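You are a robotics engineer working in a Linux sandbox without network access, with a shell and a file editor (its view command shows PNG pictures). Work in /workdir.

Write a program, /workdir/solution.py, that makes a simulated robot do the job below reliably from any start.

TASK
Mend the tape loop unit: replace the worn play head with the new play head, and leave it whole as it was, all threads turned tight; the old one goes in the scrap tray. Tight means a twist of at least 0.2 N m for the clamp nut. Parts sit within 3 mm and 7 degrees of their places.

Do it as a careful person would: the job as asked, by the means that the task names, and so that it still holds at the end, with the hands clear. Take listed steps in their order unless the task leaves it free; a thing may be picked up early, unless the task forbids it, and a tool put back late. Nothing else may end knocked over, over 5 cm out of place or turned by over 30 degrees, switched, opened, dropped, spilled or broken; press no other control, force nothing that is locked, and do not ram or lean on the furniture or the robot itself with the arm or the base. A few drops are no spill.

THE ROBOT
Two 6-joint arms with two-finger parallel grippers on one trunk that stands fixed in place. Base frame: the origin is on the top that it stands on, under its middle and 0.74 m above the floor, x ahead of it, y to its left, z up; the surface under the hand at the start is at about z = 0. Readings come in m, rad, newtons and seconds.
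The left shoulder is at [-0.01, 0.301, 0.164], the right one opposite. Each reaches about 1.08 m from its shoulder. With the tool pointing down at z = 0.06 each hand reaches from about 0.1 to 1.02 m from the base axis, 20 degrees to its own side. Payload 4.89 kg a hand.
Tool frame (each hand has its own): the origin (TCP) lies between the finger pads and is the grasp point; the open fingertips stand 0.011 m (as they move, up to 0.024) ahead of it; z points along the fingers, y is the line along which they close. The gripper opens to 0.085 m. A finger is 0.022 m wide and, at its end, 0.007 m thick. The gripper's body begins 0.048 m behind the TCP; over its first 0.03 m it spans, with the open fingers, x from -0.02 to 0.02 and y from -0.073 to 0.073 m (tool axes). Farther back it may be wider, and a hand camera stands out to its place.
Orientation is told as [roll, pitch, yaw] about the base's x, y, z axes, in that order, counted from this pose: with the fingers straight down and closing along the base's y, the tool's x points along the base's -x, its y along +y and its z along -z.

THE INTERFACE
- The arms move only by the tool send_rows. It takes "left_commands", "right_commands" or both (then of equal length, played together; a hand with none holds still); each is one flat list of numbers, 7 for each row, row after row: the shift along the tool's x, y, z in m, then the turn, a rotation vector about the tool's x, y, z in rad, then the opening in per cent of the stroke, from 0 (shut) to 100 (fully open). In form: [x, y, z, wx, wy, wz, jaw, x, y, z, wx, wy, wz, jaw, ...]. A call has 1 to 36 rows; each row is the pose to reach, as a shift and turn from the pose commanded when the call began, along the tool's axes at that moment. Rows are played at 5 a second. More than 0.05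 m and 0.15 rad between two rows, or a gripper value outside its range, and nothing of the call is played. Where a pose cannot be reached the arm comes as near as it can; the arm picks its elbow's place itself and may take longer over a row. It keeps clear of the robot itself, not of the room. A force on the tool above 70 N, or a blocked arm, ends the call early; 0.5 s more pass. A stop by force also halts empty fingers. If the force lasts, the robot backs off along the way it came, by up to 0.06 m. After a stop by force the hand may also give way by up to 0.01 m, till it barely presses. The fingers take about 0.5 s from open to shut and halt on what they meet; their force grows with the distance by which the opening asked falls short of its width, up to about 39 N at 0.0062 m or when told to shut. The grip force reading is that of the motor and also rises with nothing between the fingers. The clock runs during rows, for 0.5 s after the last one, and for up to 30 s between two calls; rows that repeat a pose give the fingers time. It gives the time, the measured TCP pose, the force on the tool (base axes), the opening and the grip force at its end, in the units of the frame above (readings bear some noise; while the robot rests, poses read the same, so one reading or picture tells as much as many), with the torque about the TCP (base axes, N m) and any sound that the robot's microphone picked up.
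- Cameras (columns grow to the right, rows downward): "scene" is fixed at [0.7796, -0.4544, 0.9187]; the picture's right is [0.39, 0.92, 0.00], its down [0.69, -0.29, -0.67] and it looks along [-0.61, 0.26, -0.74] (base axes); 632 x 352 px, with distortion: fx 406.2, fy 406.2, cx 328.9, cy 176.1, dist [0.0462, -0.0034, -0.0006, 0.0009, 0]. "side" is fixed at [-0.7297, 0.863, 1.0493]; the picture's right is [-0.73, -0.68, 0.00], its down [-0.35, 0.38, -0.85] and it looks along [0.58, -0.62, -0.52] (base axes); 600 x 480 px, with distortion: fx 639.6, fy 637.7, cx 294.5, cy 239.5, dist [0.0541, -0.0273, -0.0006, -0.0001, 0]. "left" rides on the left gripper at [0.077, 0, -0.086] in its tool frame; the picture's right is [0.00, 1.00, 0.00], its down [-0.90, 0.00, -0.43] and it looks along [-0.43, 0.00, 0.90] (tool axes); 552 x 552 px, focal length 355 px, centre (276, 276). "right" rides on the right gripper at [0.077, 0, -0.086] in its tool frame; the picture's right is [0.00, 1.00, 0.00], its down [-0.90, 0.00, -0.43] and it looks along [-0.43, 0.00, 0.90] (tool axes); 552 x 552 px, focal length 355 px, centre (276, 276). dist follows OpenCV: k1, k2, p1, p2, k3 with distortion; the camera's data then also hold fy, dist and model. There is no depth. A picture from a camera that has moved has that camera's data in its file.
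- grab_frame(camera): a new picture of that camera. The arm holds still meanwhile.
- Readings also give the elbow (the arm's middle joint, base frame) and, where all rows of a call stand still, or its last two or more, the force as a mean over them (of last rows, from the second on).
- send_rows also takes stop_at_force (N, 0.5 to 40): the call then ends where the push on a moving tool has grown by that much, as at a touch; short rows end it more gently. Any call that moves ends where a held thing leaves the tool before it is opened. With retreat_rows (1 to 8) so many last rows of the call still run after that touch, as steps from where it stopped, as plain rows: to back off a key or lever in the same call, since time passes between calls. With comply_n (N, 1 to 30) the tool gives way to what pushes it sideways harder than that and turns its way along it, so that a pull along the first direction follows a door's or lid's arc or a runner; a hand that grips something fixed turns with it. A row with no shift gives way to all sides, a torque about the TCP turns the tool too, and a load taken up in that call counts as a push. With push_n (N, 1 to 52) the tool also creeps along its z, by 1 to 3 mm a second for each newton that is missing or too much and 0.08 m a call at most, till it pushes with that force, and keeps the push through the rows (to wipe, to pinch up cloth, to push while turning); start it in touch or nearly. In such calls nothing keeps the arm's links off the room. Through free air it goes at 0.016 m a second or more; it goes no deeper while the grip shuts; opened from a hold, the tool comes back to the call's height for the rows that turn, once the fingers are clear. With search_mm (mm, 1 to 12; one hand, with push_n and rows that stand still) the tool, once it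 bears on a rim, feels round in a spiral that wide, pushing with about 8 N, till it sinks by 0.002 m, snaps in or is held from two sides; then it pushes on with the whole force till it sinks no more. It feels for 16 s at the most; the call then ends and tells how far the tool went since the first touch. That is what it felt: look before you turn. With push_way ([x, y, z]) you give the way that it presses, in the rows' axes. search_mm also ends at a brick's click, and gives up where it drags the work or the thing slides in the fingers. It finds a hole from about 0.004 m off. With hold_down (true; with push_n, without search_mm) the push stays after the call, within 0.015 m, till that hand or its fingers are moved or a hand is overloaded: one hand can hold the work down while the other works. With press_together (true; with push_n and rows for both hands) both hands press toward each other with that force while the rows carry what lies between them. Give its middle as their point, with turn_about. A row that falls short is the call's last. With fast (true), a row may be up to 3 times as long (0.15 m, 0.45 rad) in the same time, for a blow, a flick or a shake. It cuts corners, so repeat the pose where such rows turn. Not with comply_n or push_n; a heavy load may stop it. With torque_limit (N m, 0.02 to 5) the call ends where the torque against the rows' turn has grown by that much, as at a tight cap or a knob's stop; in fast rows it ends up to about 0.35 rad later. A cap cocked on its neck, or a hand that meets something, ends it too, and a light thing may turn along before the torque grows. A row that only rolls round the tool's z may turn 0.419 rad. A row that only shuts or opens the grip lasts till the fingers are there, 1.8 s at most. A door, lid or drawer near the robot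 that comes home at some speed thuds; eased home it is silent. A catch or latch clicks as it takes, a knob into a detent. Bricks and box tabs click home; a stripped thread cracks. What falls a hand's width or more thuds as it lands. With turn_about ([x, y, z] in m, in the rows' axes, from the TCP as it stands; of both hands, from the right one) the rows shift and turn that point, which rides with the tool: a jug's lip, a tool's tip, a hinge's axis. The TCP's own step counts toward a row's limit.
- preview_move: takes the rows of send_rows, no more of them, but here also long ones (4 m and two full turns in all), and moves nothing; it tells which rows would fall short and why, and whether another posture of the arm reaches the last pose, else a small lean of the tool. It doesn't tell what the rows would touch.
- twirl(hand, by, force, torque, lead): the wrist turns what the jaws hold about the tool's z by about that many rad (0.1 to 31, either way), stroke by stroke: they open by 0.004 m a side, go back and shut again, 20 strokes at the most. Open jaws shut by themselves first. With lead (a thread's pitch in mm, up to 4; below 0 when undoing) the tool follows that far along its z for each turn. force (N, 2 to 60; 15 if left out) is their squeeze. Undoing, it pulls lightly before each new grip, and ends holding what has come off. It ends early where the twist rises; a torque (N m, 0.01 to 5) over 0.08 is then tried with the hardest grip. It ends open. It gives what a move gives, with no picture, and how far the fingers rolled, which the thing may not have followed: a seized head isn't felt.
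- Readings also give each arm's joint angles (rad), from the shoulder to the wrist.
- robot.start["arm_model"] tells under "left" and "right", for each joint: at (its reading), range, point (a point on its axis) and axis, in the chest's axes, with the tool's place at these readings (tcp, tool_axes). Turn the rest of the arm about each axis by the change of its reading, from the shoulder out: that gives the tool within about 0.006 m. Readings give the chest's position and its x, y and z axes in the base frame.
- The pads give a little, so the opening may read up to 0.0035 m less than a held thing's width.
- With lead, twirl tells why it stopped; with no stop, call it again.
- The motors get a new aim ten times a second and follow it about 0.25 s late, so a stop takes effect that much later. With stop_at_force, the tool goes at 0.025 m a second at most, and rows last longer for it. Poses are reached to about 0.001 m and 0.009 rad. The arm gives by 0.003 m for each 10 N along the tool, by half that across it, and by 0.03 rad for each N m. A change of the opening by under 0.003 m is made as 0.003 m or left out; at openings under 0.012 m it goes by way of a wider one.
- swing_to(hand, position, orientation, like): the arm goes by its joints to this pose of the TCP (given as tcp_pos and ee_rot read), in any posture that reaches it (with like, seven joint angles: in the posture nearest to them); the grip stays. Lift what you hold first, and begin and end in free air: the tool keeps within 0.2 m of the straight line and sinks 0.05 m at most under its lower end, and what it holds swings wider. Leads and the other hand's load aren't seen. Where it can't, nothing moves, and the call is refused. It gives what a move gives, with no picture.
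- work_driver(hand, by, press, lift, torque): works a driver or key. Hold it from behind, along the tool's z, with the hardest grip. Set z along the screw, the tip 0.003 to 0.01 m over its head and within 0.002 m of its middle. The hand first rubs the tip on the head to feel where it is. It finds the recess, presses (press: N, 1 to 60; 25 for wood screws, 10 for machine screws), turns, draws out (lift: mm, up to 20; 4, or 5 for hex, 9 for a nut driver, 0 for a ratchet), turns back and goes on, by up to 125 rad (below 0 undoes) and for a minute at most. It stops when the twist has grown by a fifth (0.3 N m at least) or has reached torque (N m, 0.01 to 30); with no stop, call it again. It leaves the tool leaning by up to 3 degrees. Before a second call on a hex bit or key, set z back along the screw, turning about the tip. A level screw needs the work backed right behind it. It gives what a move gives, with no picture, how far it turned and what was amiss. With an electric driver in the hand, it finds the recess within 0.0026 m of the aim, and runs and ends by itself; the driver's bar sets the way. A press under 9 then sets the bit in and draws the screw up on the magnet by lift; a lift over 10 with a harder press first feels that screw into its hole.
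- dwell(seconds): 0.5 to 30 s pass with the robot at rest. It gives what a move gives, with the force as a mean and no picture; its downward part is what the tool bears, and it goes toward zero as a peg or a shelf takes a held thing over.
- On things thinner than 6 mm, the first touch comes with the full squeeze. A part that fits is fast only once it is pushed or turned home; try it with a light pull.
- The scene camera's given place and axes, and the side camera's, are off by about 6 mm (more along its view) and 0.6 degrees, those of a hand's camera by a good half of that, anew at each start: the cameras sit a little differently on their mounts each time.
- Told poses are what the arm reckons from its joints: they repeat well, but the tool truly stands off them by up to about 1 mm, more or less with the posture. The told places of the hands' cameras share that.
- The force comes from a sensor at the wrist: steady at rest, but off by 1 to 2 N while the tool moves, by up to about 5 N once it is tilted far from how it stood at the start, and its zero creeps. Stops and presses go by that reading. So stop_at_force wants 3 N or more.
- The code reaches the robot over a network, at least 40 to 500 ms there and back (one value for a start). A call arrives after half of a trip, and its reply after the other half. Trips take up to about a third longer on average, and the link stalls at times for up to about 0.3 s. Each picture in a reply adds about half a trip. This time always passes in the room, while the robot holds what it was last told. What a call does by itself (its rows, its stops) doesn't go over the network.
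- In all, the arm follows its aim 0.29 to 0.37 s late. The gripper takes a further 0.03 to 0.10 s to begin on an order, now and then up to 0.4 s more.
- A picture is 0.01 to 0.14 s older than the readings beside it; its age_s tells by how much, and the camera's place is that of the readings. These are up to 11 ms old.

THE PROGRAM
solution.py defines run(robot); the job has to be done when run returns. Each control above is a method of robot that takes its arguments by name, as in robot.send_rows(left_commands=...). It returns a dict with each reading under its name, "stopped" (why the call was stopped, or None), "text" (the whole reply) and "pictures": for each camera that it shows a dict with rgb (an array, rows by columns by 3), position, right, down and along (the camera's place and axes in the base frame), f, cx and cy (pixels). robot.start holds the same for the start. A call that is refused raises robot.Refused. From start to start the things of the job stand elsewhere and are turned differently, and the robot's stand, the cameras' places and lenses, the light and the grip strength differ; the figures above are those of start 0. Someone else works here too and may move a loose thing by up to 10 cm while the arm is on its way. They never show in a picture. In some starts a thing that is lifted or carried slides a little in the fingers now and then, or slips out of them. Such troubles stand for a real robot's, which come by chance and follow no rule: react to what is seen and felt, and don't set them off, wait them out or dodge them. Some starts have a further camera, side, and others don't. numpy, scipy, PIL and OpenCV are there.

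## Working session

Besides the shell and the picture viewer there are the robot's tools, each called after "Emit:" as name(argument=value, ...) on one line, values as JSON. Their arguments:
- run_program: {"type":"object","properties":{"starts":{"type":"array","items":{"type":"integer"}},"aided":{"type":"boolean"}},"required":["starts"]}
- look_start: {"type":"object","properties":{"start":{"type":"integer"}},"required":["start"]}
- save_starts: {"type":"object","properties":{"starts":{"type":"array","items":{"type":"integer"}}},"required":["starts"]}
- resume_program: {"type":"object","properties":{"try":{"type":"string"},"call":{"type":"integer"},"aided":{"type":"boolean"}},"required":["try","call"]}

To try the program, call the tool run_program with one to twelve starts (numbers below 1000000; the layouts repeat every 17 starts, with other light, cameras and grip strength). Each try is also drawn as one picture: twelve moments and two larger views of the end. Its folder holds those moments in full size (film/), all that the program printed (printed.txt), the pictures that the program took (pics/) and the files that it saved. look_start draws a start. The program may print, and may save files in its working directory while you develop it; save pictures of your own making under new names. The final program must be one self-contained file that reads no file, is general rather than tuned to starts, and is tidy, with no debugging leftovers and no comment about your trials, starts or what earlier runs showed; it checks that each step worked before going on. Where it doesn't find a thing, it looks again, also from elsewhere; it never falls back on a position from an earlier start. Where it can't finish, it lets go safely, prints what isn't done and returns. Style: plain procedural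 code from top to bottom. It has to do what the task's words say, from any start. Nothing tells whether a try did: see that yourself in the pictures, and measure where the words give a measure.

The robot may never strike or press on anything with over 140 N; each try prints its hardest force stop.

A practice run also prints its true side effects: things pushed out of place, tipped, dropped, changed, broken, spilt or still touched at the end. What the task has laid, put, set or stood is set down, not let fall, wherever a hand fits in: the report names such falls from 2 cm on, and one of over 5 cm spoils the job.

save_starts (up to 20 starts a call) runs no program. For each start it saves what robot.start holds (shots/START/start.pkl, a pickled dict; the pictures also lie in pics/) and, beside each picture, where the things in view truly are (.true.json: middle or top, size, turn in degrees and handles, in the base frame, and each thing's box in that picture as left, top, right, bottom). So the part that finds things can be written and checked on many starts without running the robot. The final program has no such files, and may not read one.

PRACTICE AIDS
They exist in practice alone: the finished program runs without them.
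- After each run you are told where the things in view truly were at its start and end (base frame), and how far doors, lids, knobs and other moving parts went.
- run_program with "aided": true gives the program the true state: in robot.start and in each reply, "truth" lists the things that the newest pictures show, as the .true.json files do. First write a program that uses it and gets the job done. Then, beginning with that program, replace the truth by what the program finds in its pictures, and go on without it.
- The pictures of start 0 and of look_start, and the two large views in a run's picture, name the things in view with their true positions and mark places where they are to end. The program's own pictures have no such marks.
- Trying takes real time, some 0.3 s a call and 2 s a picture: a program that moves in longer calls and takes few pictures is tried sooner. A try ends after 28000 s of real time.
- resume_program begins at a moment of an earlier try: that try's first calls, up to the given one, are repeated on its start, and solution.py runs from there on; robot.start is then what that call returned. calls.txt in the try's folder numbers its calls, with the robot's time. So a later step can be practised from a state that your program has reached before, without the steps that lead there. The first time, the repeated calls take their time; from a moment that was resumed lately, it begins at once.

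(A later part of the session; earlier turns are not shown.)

```bash
cd /workdir; sed -n 1,420p dev/sol.py
```

```text
"""Replace the worn play head of the tape loop unit, with the left hand and its camera.

Poses of things are 4 x 4 matrices, with the origin in the middle of the thing's foot; the
fingers close along a part's y. The unit's origin lies on the table under its middle head,
with x along the row of heads. A pose of the hand is [x, y, z, yaw, lean].
"""
from itertools import product

import cv2
import numpy as np
from scipy.spatial.transform import Rotation

PI = np.pi


class Trouble(Exception):
    """A step cannot be finished."""


class Mishap(Exception):
    """A step went wrong and is worth another try."""


# ---------------------------------------------------------------- geometry

def frame(place=(0, 0, 0), yaw=0.0, pitch=0.0, roll=0.0):
    pose = np.eye(4)
    pose[:3, :3] = Rotation.from_euler('xyz', [roll, pitch, yaw]).as_matrix()
    pose[:3, 3] = place
    return pose


def to_pose(twist):
    pose = np.eye(4)
    pose[:3, :3] = Rotation.from_rotvec(twist[3:]).as_matrix()
    pose[:3, 3] = twist[:3]
    return pose


def to_twist(pose):
    return np.r_[pose[:3, 3], Rotation.from_matrix(pose[:3, :3]).as_rotvec()]


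def between(a, b):
    return np.linalg.solve(a, b)


def apply(pose, points):
    return points @ pose[:3, :3].T + pose[:3, 3]


def yaw_of(pose):
    return np.arctan2(-pose[0, 1], pose[1, 1])


def wrap(angle, period=2 * PI):
    return (angle + period / 2) % period - period / 2


def gap(a, b):
    return np.hypot(*(a[:2, 3] - b[:2, 3]))


def heading(yaw):
    return np.array([np.cos(yaw), np.sin(yaw), 0])


def lattice(xs, ys, zs):
    return np.stack(np.meshgrid(xs, ys, zs, indexing='ij'), -1).reshape(-1, 3).astype(float)


def filled(half_x, half_y, heights, middle=0.0):
    return lattice(middle + np.linspace(-half_x, half_x, 2 + int(half_x / 0.007)),
                   np.linspace(-half_y, half_y, 2 + int(half_y / 0.007)), heights)


# ---------------------------------------------------------------- the sizes of the things

# Half length, half width and half height of the parts.
HALVES = {'cover': (0.0985, 0.026, 0.0325), 'nut': (0.0125, 0.0125, 0.0065), 'bar': (0.089, 0.009, 0.0045),
          'shield': (0.0485, 0.0145, 0.0055), 'head': (0.011, 0.009, 0.015)}

# Blocks that the hand must keep off: half length, half width, height, middle along x and y.
BLOCKS = {
    'unit': [(0.15, 0.09, 0.072, 0, 0.012), (0.095, 0.022, 0.076, 0, 0), (0.1, 0.023, 0.0815, 0, 0.066),
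             (0.048, 0.008, 0.082, 0.07, -0.054), (0.049, 0.015, 0.085, 0, 0), (0.027, 0.011, 0.106, -0.018, 0),
             (0.007, 0.007, 0.132, -0.078, 0), (0.007, 0.007, 0.132, 0.078, 0),
             (0.007, 0.007, 0.098, -0.124, -0.003), (0.011, 0.011, 0.098, 0.124, -0.003),
             (0.007, 0.007, 0.098, -0.124, 0.063), (0.007, 0.007, 0.098, 0.124, 0.063)],
    'leaflet': [(0.22, 0.1, 0.275, 0, 0)],
    'tray': [(0.055, 0.055, 0.004, 0, 0), (0.055, 0.002, 0.022, 0, -0.053), (0.055, 0.002, 0.022, 0, 0.053),
             (0.002, 0.055, 0.022, -0.053, 0), (0.002, 0.055, 0.022, 0.053, 0)],
    'pad': [(0.035, 0.035, 0.012, 0, 0)],
    **{kind: [(x, y, 2 * z, 0, 0)] for kind, (x, y, z) in HALVES.items()},
}
LEAFLET_SLOPE = np.radians(62)

# The heights of the table, the tray's floor, the pad, the unit's deck and the window in the deck.
TRAY_FLOOR, WINDOW = 0.004, 0.0815
LEVELS = (0.0, TRAY_FLOOR, 0.012, 0.072, WINDOW)

SEATS = {
    'cover': frame([0, 0, 0.072]),
    'left nut': frame([-0.078, 0, 0.117]),
    'right nut': frame([0.078, 0, 0.117]),
    'bar': frame([0, 0, 0.108]),
    'shield': frame([0, 0, 0.097]),
    'worn head': frame([0.036, 0, 0.076], PI / 2),
    'new head': frame([0.036, 0, 0.076], PI / 2),
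}
PITCH, THREAD = 0.001, 0.006

# The small parts wait on the window, right behind their seats.
PARKING = {'left nut': frame([-0.078, 0.066, WINDOW]), 'right nut': frame([0.078, 0.066, WINDOW]),
           'shield': frame([0, 0.066, WINDOW])}

# The height of the grasp point over a part's foot.
GRIP = {'cover': 0.045, 'nut': 0.026, 'bar': 0.0255, 'shield': 0.0255, 'head': 0.041}


def kind_of(name):
    return name.split()[-1]


def half_of(name):
    return np.array(HALVES[kind_of(name)])


def middle_of(name, pose):
    return pose[:3, 3] + pose[:3, 2] * half_of(name)[2]


def body_of(name, spare=0.0):
    """Points on a part's top and bottom, in its frame."""
    x, y, z = half_of(name)
    return filled(x + spare, y + spare, [-spare, 2 * z + spare])


def tipped(name, roll=0.0, pitch=0.0, yaw=0.0):
    """The pose of a part that is turned like this and rests on the origin."""
    pose = frame(yaw=yaw, pitch=pitch, roll=roll)
    pose[:3, 3] = [0, 0, np.abs(pose[2, :3]) @ half_of(name)] - middle_of(name, pose)
    return pose


# ---------------------------------------------------------------- what the things look like

# A picture is read as tones: log brightness, log blue/red, log green/red. A kind of edge
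# is two weightings of the step in tone from outside to inside; the better one counts.
BRIGHT = [0, 3.3, 0, 2.0, 0, 0]
DULL = [0, 3.3, 0, -2.5, 0, 0]
LIGHTER = [2.0, 0, 0] * 2
DARKER = [-2.5, 0, 0] * 2
GREYER = [0, 5.0, 0] * 2
BLUE = [0, 1.7, 0] * 2
RED = [0, 0, -2.0] * 2
EITHER = [3.0, 2.0, 0, -3.0, 2.0, 0]
FAINT = [7.0, 5.0, 0, -7.0, 5.0, 0]


def outline(corners, z, kind, spacing):
    """Rows of point, outward normal and kind of edge along a level polygon."""
    corners = np.array(corners, float)
    rows = []
    for a, b in zip(corners, np.roll(corners, -1, 0)):
        length = np.linalg.norm(b - a)
        count = max(1, round(length / spacing))
        dx, dy = (b - a) / length
        rows += [[*(a + (i + 0.5) / count * (b - a)), z, dy, -dx, 0, *kind] for i in range(count)]
    return np.array(rows)


def oblong(half_x, half_y, y=0.0):
    return [(-half_x, y - half_y), (half_x, y - half_y), (half_x, y + half_y), (-half_x, y + half_y)]


def disc(radius, count):
    return [(radius * np.cos(a), radius * np.sin(a)) for a in np.arange(count) * 2 * PI / count]


def with_kind(edges, kind):
    return np.column_stack([edges[:, :6], np.tile(kind, (len(edges), 1))])


def placed(edges, pose):
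    return np.column_stack([apply(pose, edges[:, :3]), edges[:, 3:6] @ pose[:3, :3].T, edges[:, 6:]])


HEAD_TOP = [(0.0108, -0.0088), (0.0108, 0.0088)] + [
    (-0.004 - 0.0068 * np.sin(a), 0.0088 * np.cos(a)) for a in np.linspace(0, PI, 10)]
EDGES = {
    'unit': np.vstack([outline(oblong(0.1423, 0.0672, 0.0272), 0.072, LIGHTER, 0.008),
                       outline(oblong(0.1, 0.021, 0.066), 0.072, DARKER, 0.008)]),
    'leaflet': placed(outline(oblong(0.21, 0.15, 0.15), 0, BRIGHT, 0.03),
                      frame([0, -0.0965, 0], roll=LEAFLET_SLOPE)),
    'tray': outline(oblong(0.0535, 0.0535), 0.022, RED, 0.008),
    'pad': np.vstack([outline(oblong(0.035, 0.035), 0.012, GREYER, 0.006),
                      outline(oblong(0.031, 0.031), 0.012, DARKER, 0.006)]),
    'cover': outline(oblong(0.085, 0.006), 0.0654, DULL, 0.005),
    'cover on its side': np.vstack([outline(oblong(0.0985, 0.0325), 0.052, FAINT, 0.012),
                                    outline(oblong(0.075, 0.0008, -0.0085), 0.052, DARKER, 0.02),
                                    outline(oblong(0.075, 0.0008, -0.0205), 0.052, DARKER, 0.02)]),
    'cover upside down': np.vstack([outline(oblong(0.0985, 0.026), 0.065, BRIGHT, 0.012),
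                                    outline(oblong(0.096, 0.0235), 0.065, DARKER, 0.012)]),
    'nut': np.vstack([outline(disc(0.0123, 20), 0.013, BRIGHT, 1),
                      outline(disc(0.0032, 10), 0.013, DARKER, 1)]),
    'bar': outline(oblong(0.089, 0.009), 0.009, BLUE, 0.005),
    'shield': outline(oblong(0.0479, 0.0142), 0.011, DULL, 0.004),
    'head': outline(HEAD_TOP, 0.03, BRIGHT, 0.0022),
    'head on its side': outline(oblong(0.015, 0.008), 0.018, BRIGHT, 0.003),
    'head on its back': outline(oblong(0.015, 0.0088), 0.022, BRIGHT, 0.003),
}

# How a part lies in the level frame of these edges, if not upright, and after what turn they look the same.
LIES = {'cover on its side': tipped('cover', PI / 2), 'cover upside down': tipped('cover', PI),
        'head on its side': tipped('head', PI / 2, yaw=PI / 2), 'head on its back': tipped('head', pitch=PI / 2)}
PERIODS = {'unit': 2 * PI, 'leaflet': 2 * PI, 'head': 2 * PI, 'cover on its side': 2 * PI,
           'tray': PI / 2, 'pad': PI / 2}

# How far a fit may shift and turn a pose that is only being checked.
FIXED = np.array([0.0005, 0.0005, 0.0003, 0.001, 0.001, 0.003])
LOOSE = np.array([0.001, 0.001, 0.003, 0.02, 0.02, 0.02])

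state = {}


# ---------------------------------------------------------------- seeing

def make_view(picture, opening):
    """A picture with its camera, and the part of it that the fingers leave free."""
    rgb = picture['rgb'].astype(np.float32)
    soft = cv2.GaussianBlur(rgb, (0, 0), 0.8) + 4
    log = np.log(soft)
    tone = np.dstack([np.log(soft.mean(2)), log[..., 2] - log[..., 0], log[..., 1] - log[..., 0]])
    axes = np.column_stack([picture['right'], picture['down'], picture['along']])
    told = frame(picture['position'])
    told[:3, :3] = Rotation.from_matrix(axes).as_matrix()
    centre = np.array([picture['cx'], picture['cy']]) - 0.5
    down, across = (np.indices(rgb.shape[:2]) - centre[::-1, None, None]) / picture['f']
    free = (down < 0.06) | ((np.abs(across) < opening / 0.28 - 0.03) & (down < 0.55))
    free = np.pad(free[5:-5, 5:-5], 5).astype(np.uint8)
    return dict(rgb=rgb, tone=tone, told=told, f=picture['f'], centre=centre, free=free)


def hide(view, points, rim):
    """Disregard the part of a picture that these points span."""
    corners = cv2.convexHull(project(view, points).clip(-5000, 5000).astype(np.int32))
    cv2.fillConvexPoly(view['free'], corners, 0)
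    cv2.polylines(view['free'], [corners], True, 0, rim)


def project(view, points, mount=None):
    camera = view['told'] @ (state['mount'] if mount is None else mount)
    local = (points - camera[:3, 3]) @ camera[:3, :3]
    return view['centre'] + view['f'] * local[..., :2] / np.maximum(local[..., 2:], 1e-3)


def pick(image, pixels):
    cells = np.clip(pixels + 0.5, 0, np.array(image.shape[::-1]) - 1).astype(int)
    return image[cells[..., 1], cells[..., 0]]


def visible(view, pixels):
    return pick(view['free'], pixels) > 0


def sample(image, pixels):
    flat = pixels.reshape(-1, 2).astype(np.float32)
    padded = np.vstack([flat, np.zeros((-len(flat) % 1024, 2), np.float32)]).reshape(-1, 1024, 2)
    values = cv2.remap(image, padded, None, cv2.INTER_LINEAR, borderMode=cv2.BORDER_REPLICATE)
    return values.reshape(-1, 3)[:len(flat)].reshape(*pixels.shape[:-1], 3)


def trace(view, edges, pose, reach):
    """Look for each edge point along its normal, up to `reach` pixels either way."""
    edges = placed(edges, pose)
    pixels = project(view, edges[:, :3])
    normals = project(view, edges[:, :3] + 1e-3 * edges[:, 3:6]) - pixels
    normals /= np.linalg.norm(normals, axis=1, keepdims=True) + 1e-9
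    steps = np.arange(-reach - 3.5, reach + 3.6, 0.5)
    line = pixels[:, None] + steps[:, None] * normals[:, None]
    band = line + np.array([-1, 0, 1])[:, None, None, None] * (normals[:, ::-1] * [-1, 1])[:, None]
    tone, rgb = sample(view['tone'], band).mean(0), sample(view['rgb'], band).mean(0)
    kinds = edges[:, 6:].reshape(-1, 2, 3)
    contrast = np.einsum('psc,pkc->psk', tone[:, 4:-10] - tone[:, 10:-4], kinds).max(2)
    best = np.argmax(np.tanh(contrast) * (1 - 0.3 * (steps[7:-7] / reach) ** 2), 1)
    rows = np.arange(len(edges))
    window = best[:, None] + np.arange(1, 14)
    slope = np.einsum('pwc,pc->pw', rgb[rows[:, None], window - 1] - rgb[rows[:, None], window + 1],
                      rgb[rows, best + 4] - rgb[rows, best + 10]).clip(0)
    slope = np.maximum(slope - 0.3 * slope.max(1, keepdims=True), 1e-9)
    offsets = np.sum(slope * steps[window], 1) / slope.sum(1)
    seen = visible(view, pixels)
    return dict(pixels=pixels + offsets[:, None] * normals, normals=normals, offsets=offsets,
                seen=seen, weights=np.clip(2 * contrast[rows, best] - 0.5, 0, 1) * seen)


def fit(views, edges, start, slack, reaches=(5, 3, 2, 2), mount_slack=0.0):
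    """Fit a pose (and with mount_slack the camera's mount); give it with the share of edges met."""
    mount = state['mount']

    def poses(x):
        return start @ to_pose(x[:6] * slack), mount @ to_pose(x[6:] * mount_slack)

    def misses(x, traces):
        moved, tried = poses(x)
        points = apply(moved, edges[:, :3])
        return np.concatenate([np.sum((project(view, points, tried) - t['pixels']) * t['normals'], 1)
                               for view, t in zip(views, traces)])

    x, pose = np.zeros(12), start
    for reach in reaches:
        traces = [trace(view, edges, pose, reach) for view in views]
        miss = misses(x, traces)
        slopes = np.column_stack([(misses(x + 0.01 * e, traces) - miss) / 0.01 for e in np.eye(12)])
        miss -= slopes @ x
        strength = np.concatenate([t['weights'] for t in traces])
        for _ in range(8):
            weights = strength / (1 + ((miss + slopes @ x) / (reach / 2)) ** 2) ** 2
            x = -np.linalg.solve(slopes.T @ (slopes * weights[:, None]) + np.eye(12),
                                 slopes.T @ (weights * miss))
        pose, state['mount'] = poses(x)
    traces = [trace(view, edges, pose, 2) for view in views]
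    met = sum(np.sum(t['weights'] * (np.abs(t['offsets']) < 1.2)) for t in traces)
    return pose, met / max(sum(t['seen'].sum() for t in traces), min(50, 0.6 * len(edges)))


def search(views, edges, centre, radius, cell, yaws, count=4):
    """The level poses round `centre`, at its height, whose edges show best."""
    near = int(radius / cell)
    rim = int(np.hypot(edges[:, 0], edges[:, 1]).max() / cell) + 2
    axis = np.arange(-near - rim, near + rim + 1) * cell
    slopes, maps = {}, {}

    def edge_map(z, sector, kind):
        if z not in slopes:
            points = centre + lattice(axis, axis, [z]).reshape(len(axis), len(axis), 3)
            slopes[z] = []
            for view in views:
                pixels = project(view, points)
                tone = sample(view['tone'], pixels)
                slopes[z].append((cv2.Sobel(tone, -1, 0, 1) / 4, cv2.Sobel(tone, -1, 1, 0) / 4,
                                  visible(view, pixels).astype(np.float32)))
        if (z, sector, kind) not in maps:
            cos, sin = float(np.cos(sector * PI / 8)), float(np.sin(sector * PI / 8))
            total, shown = 0.03, 0.1
            for dx, dy, seen in slopes[z]:
                a, b = cv2.split(cv2.transform(-cos * dx - sin * dy, np.reshape(kind, (2, 3))))
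                total = total + seen * cv2.dilate(np.clip(np.maximum(a, b), 0, 1), np.ones((2, 2)))
                shown = shown + seen
            maps[z, sector, kind] = total / shown
        return maps[z, sector, kind]

    size = 2 * near + 1
    best, best_yaw = np.zeros((size, size), np.float32), np.zeros((size, size))
    for yaw in yaws:
        score = np.zeros_like(best)
        for x, y, z, nx, ny, _, *kind in placed(edges, frame(yaw=yaw)):
            i, j = rim + round(x / cell + 0.5), rim + round(y / cell + 0.5)
            sector = round(np.arctan2(ny, nx) * 8 / PI) % 16
            score += edge_map(round(z, 3), sector, tuple(kind))[i:i + size, j:j + size]
        best_yaw[score > best] = yaw
        best = np.maximum(best, score)
    peaks = np.argwhere(best == cv2.dilate(best, np.ones((9, 9))))
    peaks = peaks[np.argsort(-best[tuple(peaks.T)])[:count]]
    return [frame(centre + [(i - near) * cell, (j - near) * cell, 0], best_yaw[i, j]) for i, j in peaks]


def tinted(views, edges, pose, name):
    """The share of the points just inside a part's outline that have its colour."""
    rim = edges[(edges[:, 6:] == edges[0, 6:]).all(1)]
    points = apply(pose, rim[:, :3] - 0.003 * rim[:, 3:6])
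    tones = [np.zeros((1, 3))]
    for view in views:
        pixels = project(view, points)
        tones.append(sample(view['tone'], pixels)[visible(view, pixels)] - state['wood'])
    light, blue, _ = np.vstack(tones).T
    if name == 'bar':
        return np.mean(blue > 0.7)
    if name == 'worn head':
        return np.mean(light > -2.5)
    return np.mean((blue > 0.15) & (blue < 1.1) & (light > (-1.0 if name == 'new head' else -2.2)))


def changes(view, old, name):
    """A vote for each pixel: 1 where it differs from an older picture from the same place, -0.4 where not.

    Things that are known to have moved don't count, nor does the old place of the part that is sought.
    """
    view = dict(view, free=view['free'].copy())
    for other in [*SEATS, 'tray', 'pad']:
        poses = [known[other] for known in (old['places'], places())[:1 + (other != name)] if other in known]
        if len(poses) == 1 or (poses and np.abs(poses[0] - poses[1]).max() > 0.004):
            x, y, height = np.max(BLOCKS[kind_of(other)], 0)[:3]
            for pose in poses:
                corners = apply(pose, lattice([-x, x], [-y, y], [0, height]))
                shade = np.array([[1, 1, 0], [1, -1, 0], [-1, 1, 0], [-1, -1, 0]]) * 0.3 * height * (other != name)
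                hide(view, np.vstack([corners + shift for shift in shade]), 5)
    anchors = lattice([-0.1, 0.1], [-0.1, 0.1], [0.06]) + apply(view['told'], np.array([0, 0, 0.3])) * [1, 1, 0]
    warp = cv2.getPerspectiveTransform(*[project(each, anchors).astype(np.float32) for each in (old, view)])
    aligned = cv2.warpPerspective(old['rgb'], warp, view['free'].shape[::-1], borderMode=cv2.BORDER_REPLICATE)
    before, now = [np.log(cv2.GaussianBlur(rgb, (0, 0), 1.0) + 20) for rgb in (aligned, view['rgb'])]
    now -= np.median((now - before)[view['free'] > 0], axis=0)
    step = now - np.clip(now, cv2.erode(before, np.ones((3, 3))), cv2.dilate(before, np.ones((3, 3))))
    # Darkening counts least, as it may be a shadow.
    amount = np.max([np.ptp(step, axis=2) / 0.1, step.mean(2) / 0.2, step.mean(2) / -0.45], axis=0)
    return np.clip(1.8 * amount - 0.8, -0.4, 1) * view['free']


def fit_outline(name, views, votes, centre, radius):
    """The pose, turned any way, in which a part covers the most votes, and in how many pictures it does."""
    half, random = half_of(name), state['random']
    spacing = np.sqrt(half @ np.roll(half, 1)) / 5
    marks = [(np.arange(count) * 2 + 1) / count - 1 for count in np.maximum(2, np.round(2 * half / spacing))]
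    faces = [lattice(*marks[:axis], [1], *marks[axis + 1:]) for axis in range(3)]
    points = np.vstack(faces) * half
    areas = np.vstack([np.tile(np.eye(3)[axis] / half[axis] / len(face), (len(face), 1))
                       for axis, face in enumerate(faces)]) / np.linalg.norm(1 / half)
    corners = lattice(np.linspace(-0.9, 0.9, 2 + int(half[0] / 0.012)), [-0.8, 0.8], [-0.8, 0.8]) * half
    # A long part has to rest on something on either side of its middle.
```

```bash
cd /workdir; sed -n 420,860p dev/sol.py
```

```text
    # A long part has to rest on something on either side of its middle.
    ends = [way * corners[:, 0] > -0.0125 for way in (1, -1)]
    distances = [np.linalg.norm(view['told'][:3, 3] - [*centre[:2], 0.06]) for view in views]

    def blurred(size):
        return [cv2.GaussianBlur(image, (0, 0), size * view['f'] / distance)
                for view, image, distance in zip(views, votes, distances)]

    def score(images, places, turns):
        axes, total = turns.inv().as_matrix(), 0
        for view, image, distance in zip(views, images, distances):
            toward = turns.inv().apply(view['told'][:3, 3] - places)
            facing = points * np.sign(toward)[:, None]
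            rays = toward[:, None] - facing
            sizes = np.sum(np.abs(rays) * areas, 2) * distance ** 2 / np.sum(rays ** 2, 2) ** 1.5
            total += np.sum(sizes * pick(image, project(view, places[:, None] + facing @ axes)), 1)
        lows = places[:, None] + corners @ axes
        sunk = (np.minimum(roof(lows, -0.003, SEATS), max(WINDOW, SEATS[name][2, 3])) - lows[..., 2]).max(1)
        gaps = lows[..., 2] - roof(lows, 0.005, [name]) - 0.3 * half.min() - 0.003
        afloat = np.max([gaps[:, end].min(1) for end in ends], 0)
        likely = (np.ptp(lows[..., 2], axis=1) < 0.14) & (lows[..., 2].max(1) < 0.2)
        return total * likely - 60 * np.maximum(0, sunk) - 40 * np.maximum(0, afloat)

    places = random.uniform([-radius, -radius, 0], [radius, radius, 0.18], (300000, 3)) + centre * [1, 1, 0]
    places = places[places[:, 2] > np.minimum(roof(places, 0, SEATS), WINDOW) + 0.7 * half.min()]
    tally = sum(pick(image, project(view, places)) for view, image in zip(views, blurred(half.min() / 2)))
    places = places[np.argsort(-tally)[:2000]]
    turns = Rotation.from_quat(random.normal(size=(len(places), 4)))
    for keep, size in ((400, 1.5), (150, 1.0), (60, 0.5), (30, 0.3), (30, 0.15)):
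        images = blurred(spacing * max(size, 0.45))
        best = score(images, places, turns)
        order = np.argsort(-best)[:keep]
        places, turns, best = places[order], turns[order], best[order]
        for _ in range(30):
            jolts = random.normal(size=(2, keep, 3)) * random.uniform(0, 1.5 * size * spacing, (keep, 1))
            shifted = places + turns.apply(0.6 * jolts[0] * np.sqrt(half / np.median(half)))
            turned = turns * Rotation.from_rotvec(jolts[1] / np.hypot(np.roll(half, 1), np.roll(half, 2)))
            tried = score(images, shifted, turned)
            better = (tried > best)[:, None]
            places, best = np.where(better, shifted, places), np.maximum(best, tried)
            turns = Rotation.from_quat(np.where(better, turned.as_quat(), turns.as_quat()))
    # A box looks the same after a half turn about any of its axes; the least turn is the likeliest.
    winner = np.argmax(best)
    alike = turns[winner] * Rotation.from_rotvec(PI * np.eye(4, 3))
    turn = max(alike, key=lambda turn: np.sum(turn.as_matrix() * where(name)[:3, :3]))
    return to_pose(np.r_[places[winner], turn.as_rotvec()]) @ frame(half * [0, 0, -1]), best[winner]


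# ---------------------------------------------------------------- where the things are

def shape_of(name):
    """Which edges a thing shows: None if it stands on end, 'tilted' if its pose is only roughly known."""
    return state['shapes'].get(name, kind_of(name))


def where(name):
    if name in state['seated']:
        return state['things']['unit'] @ state['seated'][name]
    return state['things'][name]


def places():
    return {name: where(name) for name in [*state['things'], *state['seated']]}


def top_of(name, points, margin):
    """The height of a thing, widened by a margin, at these points; 0 beside it."""
    pose, blocks = where(name), np.array(BLOCKS[kind_of(name)])
    offsets = points * [1, 1, 0] - pose[:3, 3]
    near = np.hypot(offsets[..., 0], offsets[..., 1]) < np.linalg.norm(blocks[0, :3]) + 2 * abs(margin) + 0.02
    local, up = offsets[near] @ pose[:3, :3], pose[2, :3] + 1e-9
    tops, top = np.zeros(near.shape), np.zeros(len(local))
    for half_x, half_y, height, x, y in blocks:
        spread = ([half_x, half_y, height / 2] + margin * np.sqrt(np.abs(1 - up ** 2))) / np.abs(up)
        level = ([x, y, height / 2] - local) / up
        enter, leave = (level - spread).max(1), (level + spread).min(1)
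        top = np.maximum(top, leave * (leave > enter))
    if name == 'leaflet':
        top = np.minimum(top, (local[:, 1] + 0.105 + margin) * np.tan(LEAFLET_SLOPE))
    tops[near] = top
    return tops


def roof(points, margin, without=()):
    """The height of what is known to stand at these points, widened by a margin."""
    tops = [top_of(name, points, margin) for name in places() if name not in without]
    return np.max([np.zeros(points.shape[:-1]), *tops], axis=0)


def on_wood(points):
    """Which of these points lie over bare table."""
    cells = ((points[..., :2] - [TABLE[0][0], TABLE[1][0]]) / 0.005).round().astype(int)
    cells = np.clip(cells, 0, np.array(state['bare'].shape) - 1)
    return state['bare'][cells[..., 0], cells[..., 1]]


def borne(points, level):
    """Whether the table, or something on it, would bear a part at these points and this height."""
    ring = points.mean(0) + [[x, y, 0] for x, y in disc(0.07, 12)]
    return abs(roof(points, 0, SEATS).max() - level) < 0.002 and (level > 0 or on_wood(ring).any())


def find(name, views, centre, radius, known=None):
    """The best level match for a thing round `centre`, as quality, shape and pose.

    With `known`, only the shape, the height and the turn that it is believed to have are tried.
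    """
    astray = known is None and name in SEATS
    shapes, levels = [shape_of(name)], [0.0]
    if astray:
        shapes = [shape for shape in EDGES if shape.startswith(kind_of(name))]
        span = np.arange(-radius, radius, 0.005)
        floors = roof(centre + lattice(span, span, [0]), 0, SEATS)
        # The unit has too many edges of its own for a wide search on it.
        levels = [level for level in LEVELS if np.any(np.abs(floors - level) < 0.001) and min(level, radius) < 0.05]
    elif known is not None:
        known = known @ np.linalg.inv(LIES.get(shapes[0], frame()))
        levels = [known[2, 3]]
    twins = [pose for other, pose in state['things'].items() if other != name and kind_of(other) == kind_of(name)]
    found = [(0.0, shapes[0], frame())]
    for shape, level in product(shapes, levels):
        edges = with_kind(EDGES[shape], DULL) if name == 'worn head' else EDGES[shape]
        if level > 0.05 and name != 'bar':
            edges = with_kind(edges, EITHER)
        size = np.hypot(edges[:, 0], edges[:, 1]).max()
        cell = float(np.clip(size / 45, 0.001, 0.006))
        period = PERIODS.get(shape, PI)
        if 'nut' in name:
            yaws = [0.0]
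        elif known is not None:
            yaws = yaw_of(known) + np.arange(-0.3, 0.3, 1.8 * cell / size)
        elif name in ('unit', 'leaflet'):
            yaws = np.arange(-0.8, 0.8, 1.8 * cell / size) - PI / 2
        else:
            yaws = np.arange(0, period, 1.8 * cell / size)
        starts = [start for start in search(views, edges, np.r_[centre[:2], level], radius, cell, yaws)
                  if all(gap(start, twin) > 0.015 for twin in twins)]
        slack = np.array([0.004, 0.004, 0.0003, 0.001, 0.001, 0.001 if 'nut' in name else 0.08])
        for start in starts + [known] * (known is not None):
            if astray and not borne(apply(start, 0.6 * edges[:, :3]), start[2, 3]):
                continue
            pose, quality = fit(views, edges, start, slack, (3, 2, 2) if size < 0.03 else (10, 5, 3, 2, 2))
            if astray and 'cover ' not in shape:
                quality *= tinted(views, EDGES[shape], pose, name)
            quality += 0.03 * (start is known)
            yaw = yaw_of(pose)
            if 'head on' in shape:
                # A head that has toppled lies with its top away from where it stood.
                yaw += PI * ((pose[:3, 3] - state['stood']) @ pose[:3, 0] < 0) * astray
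            elif name in state['things']:
                before = yaw_of(state['things'][name])
                yaw = before if 'nut' in name else before + wrap(yaw - before, period)
            found.append((quality, shape, frame([*pose[:2, 3], start[2, 3]], yaw) @ LIES.get(shape, frame())))
    return max(found, key=lambda match: match[0])


def note(name, views, centre, radius, known=None, least=0.5):
    """Look for a thing in these views and, if it is there, remember its place."""
    if not views:
        return False
    quality, shape, pose = find(name, views, centre, radius, known)
    if quality > least:
        state['things'][name], state['shapes'][name] = pose, shape
    return quality > least


def map_table(views):
    """Mark the bare wood that hangs together with the table round the unit."""
    points = lattice(*TABLE, [0]).reshape(len(TABLE[0]), len(TABLE[1]), 3)
    tones, seen = [], []
    for view in views:
        pixels = project(view, points)
        tones.append(sample(view['tone'], pixels))
        seen.append(visible(view, pixels))
    tones, seen = np.array(tones), np.array(seen)
    away = np.linalg.norm(points - where('unit')[:3, 3], axis=-1)
    state['wood'] = np.median(tones[seen & (away < 0.35) & (roof(points, 0.03) == 0)], axis=0)
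    bare = np.zeros(away.shape, bool)
    for tone, shown in zip(tones - state['wood'], seen):
        light = tone[..., 0].astype(np.float32)
        even = cv2.morphologyEx(light, cv2.MORPH_GRADIENT, np.ones((3, 3))) < 0.25
        bare |= shown & even & (light > -0.7) & (np.abs(tone[..., 1:]) < [0.2, 0.12]).all(-1)
    bare = cv2.erode((bare & (roof(points, 0) == 0)).astype(np.uint8), np.ones((5, 5)), borderValue=0)
    labels = cv2.connectedComponents(bare)[1]
    state['bare'] = np.isin(labels, labels[(bare > 0) & (away < 0.25)])


# ---------------------------------------------------------------- moving the hand

DOWN = np.diag([-1.0, 1.0, -1.0, 1.0])
UP = np.array([0, 0, 1.0, 0, 0])
STROKE = 0.085
LEANS = (0, 0.35, 0.6, 0.87, 0.79, 0.96, -0.35, -0.62)
ARM_FOOT = np.array([0.06, 0.42])
TABLE = (np.arange(0.08, 0.7, 0.005), np.arange(-0.5, 0.66, 0.005))
TURN_ROOM = "left joints allow a turn about the tool's z of"


def hand_pose(hand):
    return frame(hand[:3], hand[3], hand[4]) @ DOWN


def hand_of(pose, near_yaw=0.0):
    yaw, back = yaw_of(pose), -pose[:3, 2]
    lean = np.arctan2(back[0] * np.cos(yaw) + back[1] * np.sin(yaw), back[2])
    return np.r_[pose[:3, 3], near_yaw + wrap(yaw - near_yaw), lean]


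def reading(name):
    return np.array(state['reply'][state['side'] + '_' + name], float)


def measured():
    roll, pitch, yaw = reading('ee_rot')
    return frame(reading('tcp_pos'), yaw, pitch, roll) @ DOWN


def here():
    joints = reading('joint angles')
    return hand_of(state['aim'], joints[-1] - joints[0])


def use(side):
    state['side'] = side
    state['aim'], state['opening'] = measured(), min(STROKE, float(reading('grip_width')))


def rows_for(hands):
    rows, turn = [], np.array([0, 0, 0, 1.0])
    for hand in hands:
        step = between(state['aim'], hand_pose(hand))
        quaternion = Rotation.from_matrix(step[:3, :3]).as_quat()
        turn = quaternion if quaternion @ turn > 0 else -quaternion
        sine = np.linalg.norm(turn[:3]) + 1e-12
        rows += [*step[:3, 3], *(2 * np.arctan2(sine, turn[3]) * turn[:3] / sine),
                 100 * state['opening'] / STROKE]
    return {state['side'] + '_commands': [float(value) for value in rows]}


def line(goals, step, turn=0.13, start=None):
    hands, last = [], here() if start is None else start
    for goal in goals:
        change = goal - last
        count = int(max(np.linalg.norm(change[:3]) / step, np.linalg.norm(change[3:]) / turn)) + 1
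        hands += [last + change * (i + 1) / count for i in range(count)]
        last = goal
    return hands


def reachable(hands):
    picks = np.unique(np.linspace(0, len(hands) - 1, 36).round().astype(int))
    try:
        answer = state['robot'].preview_move(**rows_for([hands[i] for i in picks]))
    except state['robot'].Refused:
        return False
    return 'every row' in answer['text']


def check_hold():
    name, offset = state['held']
    loose = name not in state['seated']
    if reading('grip_width') < 0.005 or (loose and reading('grasp_force') < 3):
        state['held'] = None
        if loose:
            state['things'][name], state['shapes'][name] = measured() @ offset, 'tilted'
            state['stood'] = where(name)[:3, 3]
            state['lost'].add(name)
            state['strayed'].add(name)
        raise Mishap(f'the {name} slipped out of the fingers')


def play(hands, **options):
    """Play rows; tell whether a touch or a torque that was asked for ended them."""
    for first in range(0, len(hands), 36):
        part = hands[first:first + 36]
        reply = state['reply'] = state['robot'].send_rows(**rows_for(part), **options)
        state['snapped'] |= 'snap' in reply['text']
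        short = any('out of reach' in key for key in reply)
        freed = reply['stopped'] or short or 'push_n' in options
        state['aim'] = measured() if freed else hand_pose(part[-1])
        if state['held']:
            check_hold()
        if reply['stopped'] and options:
            return True
        if reply['stopped'] or short:
            raise Mishap(f"a move ended early: {reply['stopped'] or 'out of reach'}")
    return False


def move(*goals, step=0.03, turn=0.13, **options):
    return play(line(goals, step, turn), **options)


def settle():
    """In free air, draw the aim toward the measured pose, so that small errors don't add up."""
    error = to_twist(between(state['aim'], measured()))
    large = np.linalg.norm(error[:3]) > 0.0015 or np.linalg.norm(error[3:]) > 0.015
    state['aim'] = state['aim'] @ to_pose(error * (1.0 if large else 0.4))


def set_opening(opening):
    state['opening'] = opening
    play([here()])


def look():
    picture = state['robot'].grab_frame(camera='left')['pictures']['left']
    view = dict(make_view(picture, float(reading('grip_width'))), hand=here())
    if state['held']:
        hide(view, apply(measured(), load_points()), 16)
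    return view


def load_points():
    """Points on the held part, in the tool's frame, with some room for it to slide."""
    name, offset = state['held']
    points = apply(offset, body_of(name, 0.012 if shape_of(name) == 'tilted' else 0.0))
    return np.vstack([points, points + [0, 0, 0.75 * half_of(name)[2]]])


def hull(opening):
    """Points on the fingers, the gripper, the camera and the wrist, in the tool's frame."""
    return np.vstack([filled(0.011, opening / 2 + 0.008, [0.024]), filled(0.011, opening / 2 + 0.012, [0]),
                      filled(0.014, opening / 2 + 0.033, [-0.017]), filled(0.02, opening / 4 + 0.052, [-0.048]),
                      filled(0.02, 0.07, [-0.075]), filled(0.04, 0.04, [-0.078]),
                      filled(0.022, 0.025, [-0.068], 0.078), filled(0.05, 0.05, [-0.15]),
                      lattice([-0.09, 0, 0.09], [-0.09, 0, 0.09], [-0.21])])


def wrist_offset(hand):
    """Where the wrist is, seen from above, from the arm's foot."""
    return hand[:2] + 0.242 * np.sin(hand[4]) * heading(hand[3])[:2] - ARM_FOOT


def arm_bearing(hand):
    """The direction in which the arm points, with the hand at this pose."""
    reach = wrist_offset(hand)
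    return np.arctan2(reach[1], reach[0]) + np.arcsin(min(1.0, 0.134 / np.linalg.norm(reach)))


def wrist_underside(hand):
    """Points under the joints between the forearm and the wrist."""
    pose, arm = hand_pose(hand), frame(yaw=arm_bearing(hand))
    outward = np.cross(pose[:3, 2], arm[:3, 1])
    arm[:3, 3] = pose[:3, 3] - 0.242 * pose[:3, 2] - 0.1 * outward / np.linalg.norm(outward)
    return apply(arm, lattice(np.arange(-0.04, 0.07, 0.02), np.arange(-0.05, 0.19, 0.02), [-0.06]))


def headroom(hands, opening, margin, part=None, clutter=0.0):
    """How far the hand, at each of these poses, is above the table and what stands on it.

    The fingers may reach round `part`. Where the table isn't bare, it counts as `clutter` high.
    """
    local = np.vstack([hull(opening), load_points()]) if state['held'] else hull(opening)
    points = np.array([apply(hand_pose(hand), local) for hand in hands])
    tops = np.maximum(roof(points, margin, [part]), clutter * ~on_wood(points))
    if part:
        tops = np.maximum(tops, top_of(part, points, 0) * (local[:, 2] < -0.04))
    wrists = np.array([wrist_underside(hand) for hand in hands])
    return np.minimum((points[..., 2] - tops).min(1), (wrists[..., 2] - roof(wrists, margin)).min(1))


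def clear_heights(hands, clutter=0.0):
    """The least heights at which the hand may travel. A load is carried low, and so more slowly."""
    opening, margin = (float(reading('grip_width')), 0.011) if state['held'] else (STROKE, 0.022)
    return np.array(hands)[:, 2] - headroom(hands, opening, margin, clutter=clutter) + margin


def route(goal, then=()):
    """Rows to a goal that keep low but clear of everything, or None if the arm can't follow any."""
    start = here()
    step = 0.012 if state['held'] else 0.04
    routes = []
    for via in [None, (0.27, 0.0), (0.27, 0.15), (0.3, 0.3), (0.4, 0.42), (0.35, 0.48)]:
        middle = (start + goal) / 2
        if via:
            middle[:2] = via
        hands = np.array([start] + line([middle, goal], step))
        # The arm can't bring its wrist close to its own foot.
        offsets = np.array([wrist_offset(hand) for hand in hands])
        radii, ramp = np.linalg.norm(offsets, axis=1), 0.02 * np.arange(len(hands))
        wanted = np.minimum(0.28, np.minimum(radii[0] + ramp, radii[-1] + ramp[::-1]))
        hands[:, :2] += offsets * np.maximum(wanted / radii - 1, 0)[:, None]
        clear = clear_heights(hands, 0.018)
        if state['held']:
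            hands[1:-1, 2] = min(start[2], goal[2])
        heights = np.max([hands[:, 2], clear, np.r_[clear[1:], 0], np.r_[0, clear[:-1]]], 0)
        hands[:, 2] = np.minimum(np.maximum.accumulate(heights), np.maximum.accumulate(heights[::-1])[::-1])
        length = np.linalg.norm(np.diff(hands[:, :3], axis=0), axis=1).sum()
        routes.append((length + 3 * hands[:, 2].max() + 6 * hands[:, 2].mean() * bool(state['held']), hands))
    for _, hands in sorted(routes, key=lambda entry: entry[0])[:3]:
        rows = line([*hands, goal], 1.2 * step, 0.14)
        if reachable(rows + list(then)):
            return rows
    return None


def windings(goal):
    """The goal with each count of whole wrist turns that the joint may allow, the nearest first."""
    if np.linalg.norm(wrist_offset(goal)) < 0.17:
        return []
    pan = -arm_bearing(goal)
    yaws = [yaw for yaw in wrap(goal[3]) + np.array([-2 * PI, 0, 2 * PI]) if abs(yaw + pan) < 3.1]
    return [np.r_[goal[:3], yaw, goal[4]] for yaw in sorted(yaws, key=lambda yaw: abs(yaw + pan))]


def travel(goal, onward=()):
    """Go to a goal from which the hand can go on by these shifts; tell whether there was a way."""
    for wound in windings(goal):
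        rows = route(wound, [wound + shift for shift in onward])
        if rows:
            if not state['held']:
                state['opening'] = STROKE
            play(rows)
            settle()
            return True
    return False


def hover(goal, least):
    """The pose over a goal, at least so much higher, where hand and load are clear of everything."""
    return goal + UP * max(least, clear_heights([goal])[0] - goal[2])


def rise(step=0.01):
    move(hover(here(), 0.0), step=step)
    settle()


def line_up(goal):
    over = np.r_[goal[:2], here()[2], goal[3:]]
    move(over, over, step=0.015)
    settle()


def push(force, rows, **options):
    """Press along the fingers, then ease off again."""
    play([here()] * rows, push_n=force, **options)
    move(here() + 0.0003 * max(0.0, reading('force')[2] - 1.5) * UP)
    state['aim'] = measured()
```

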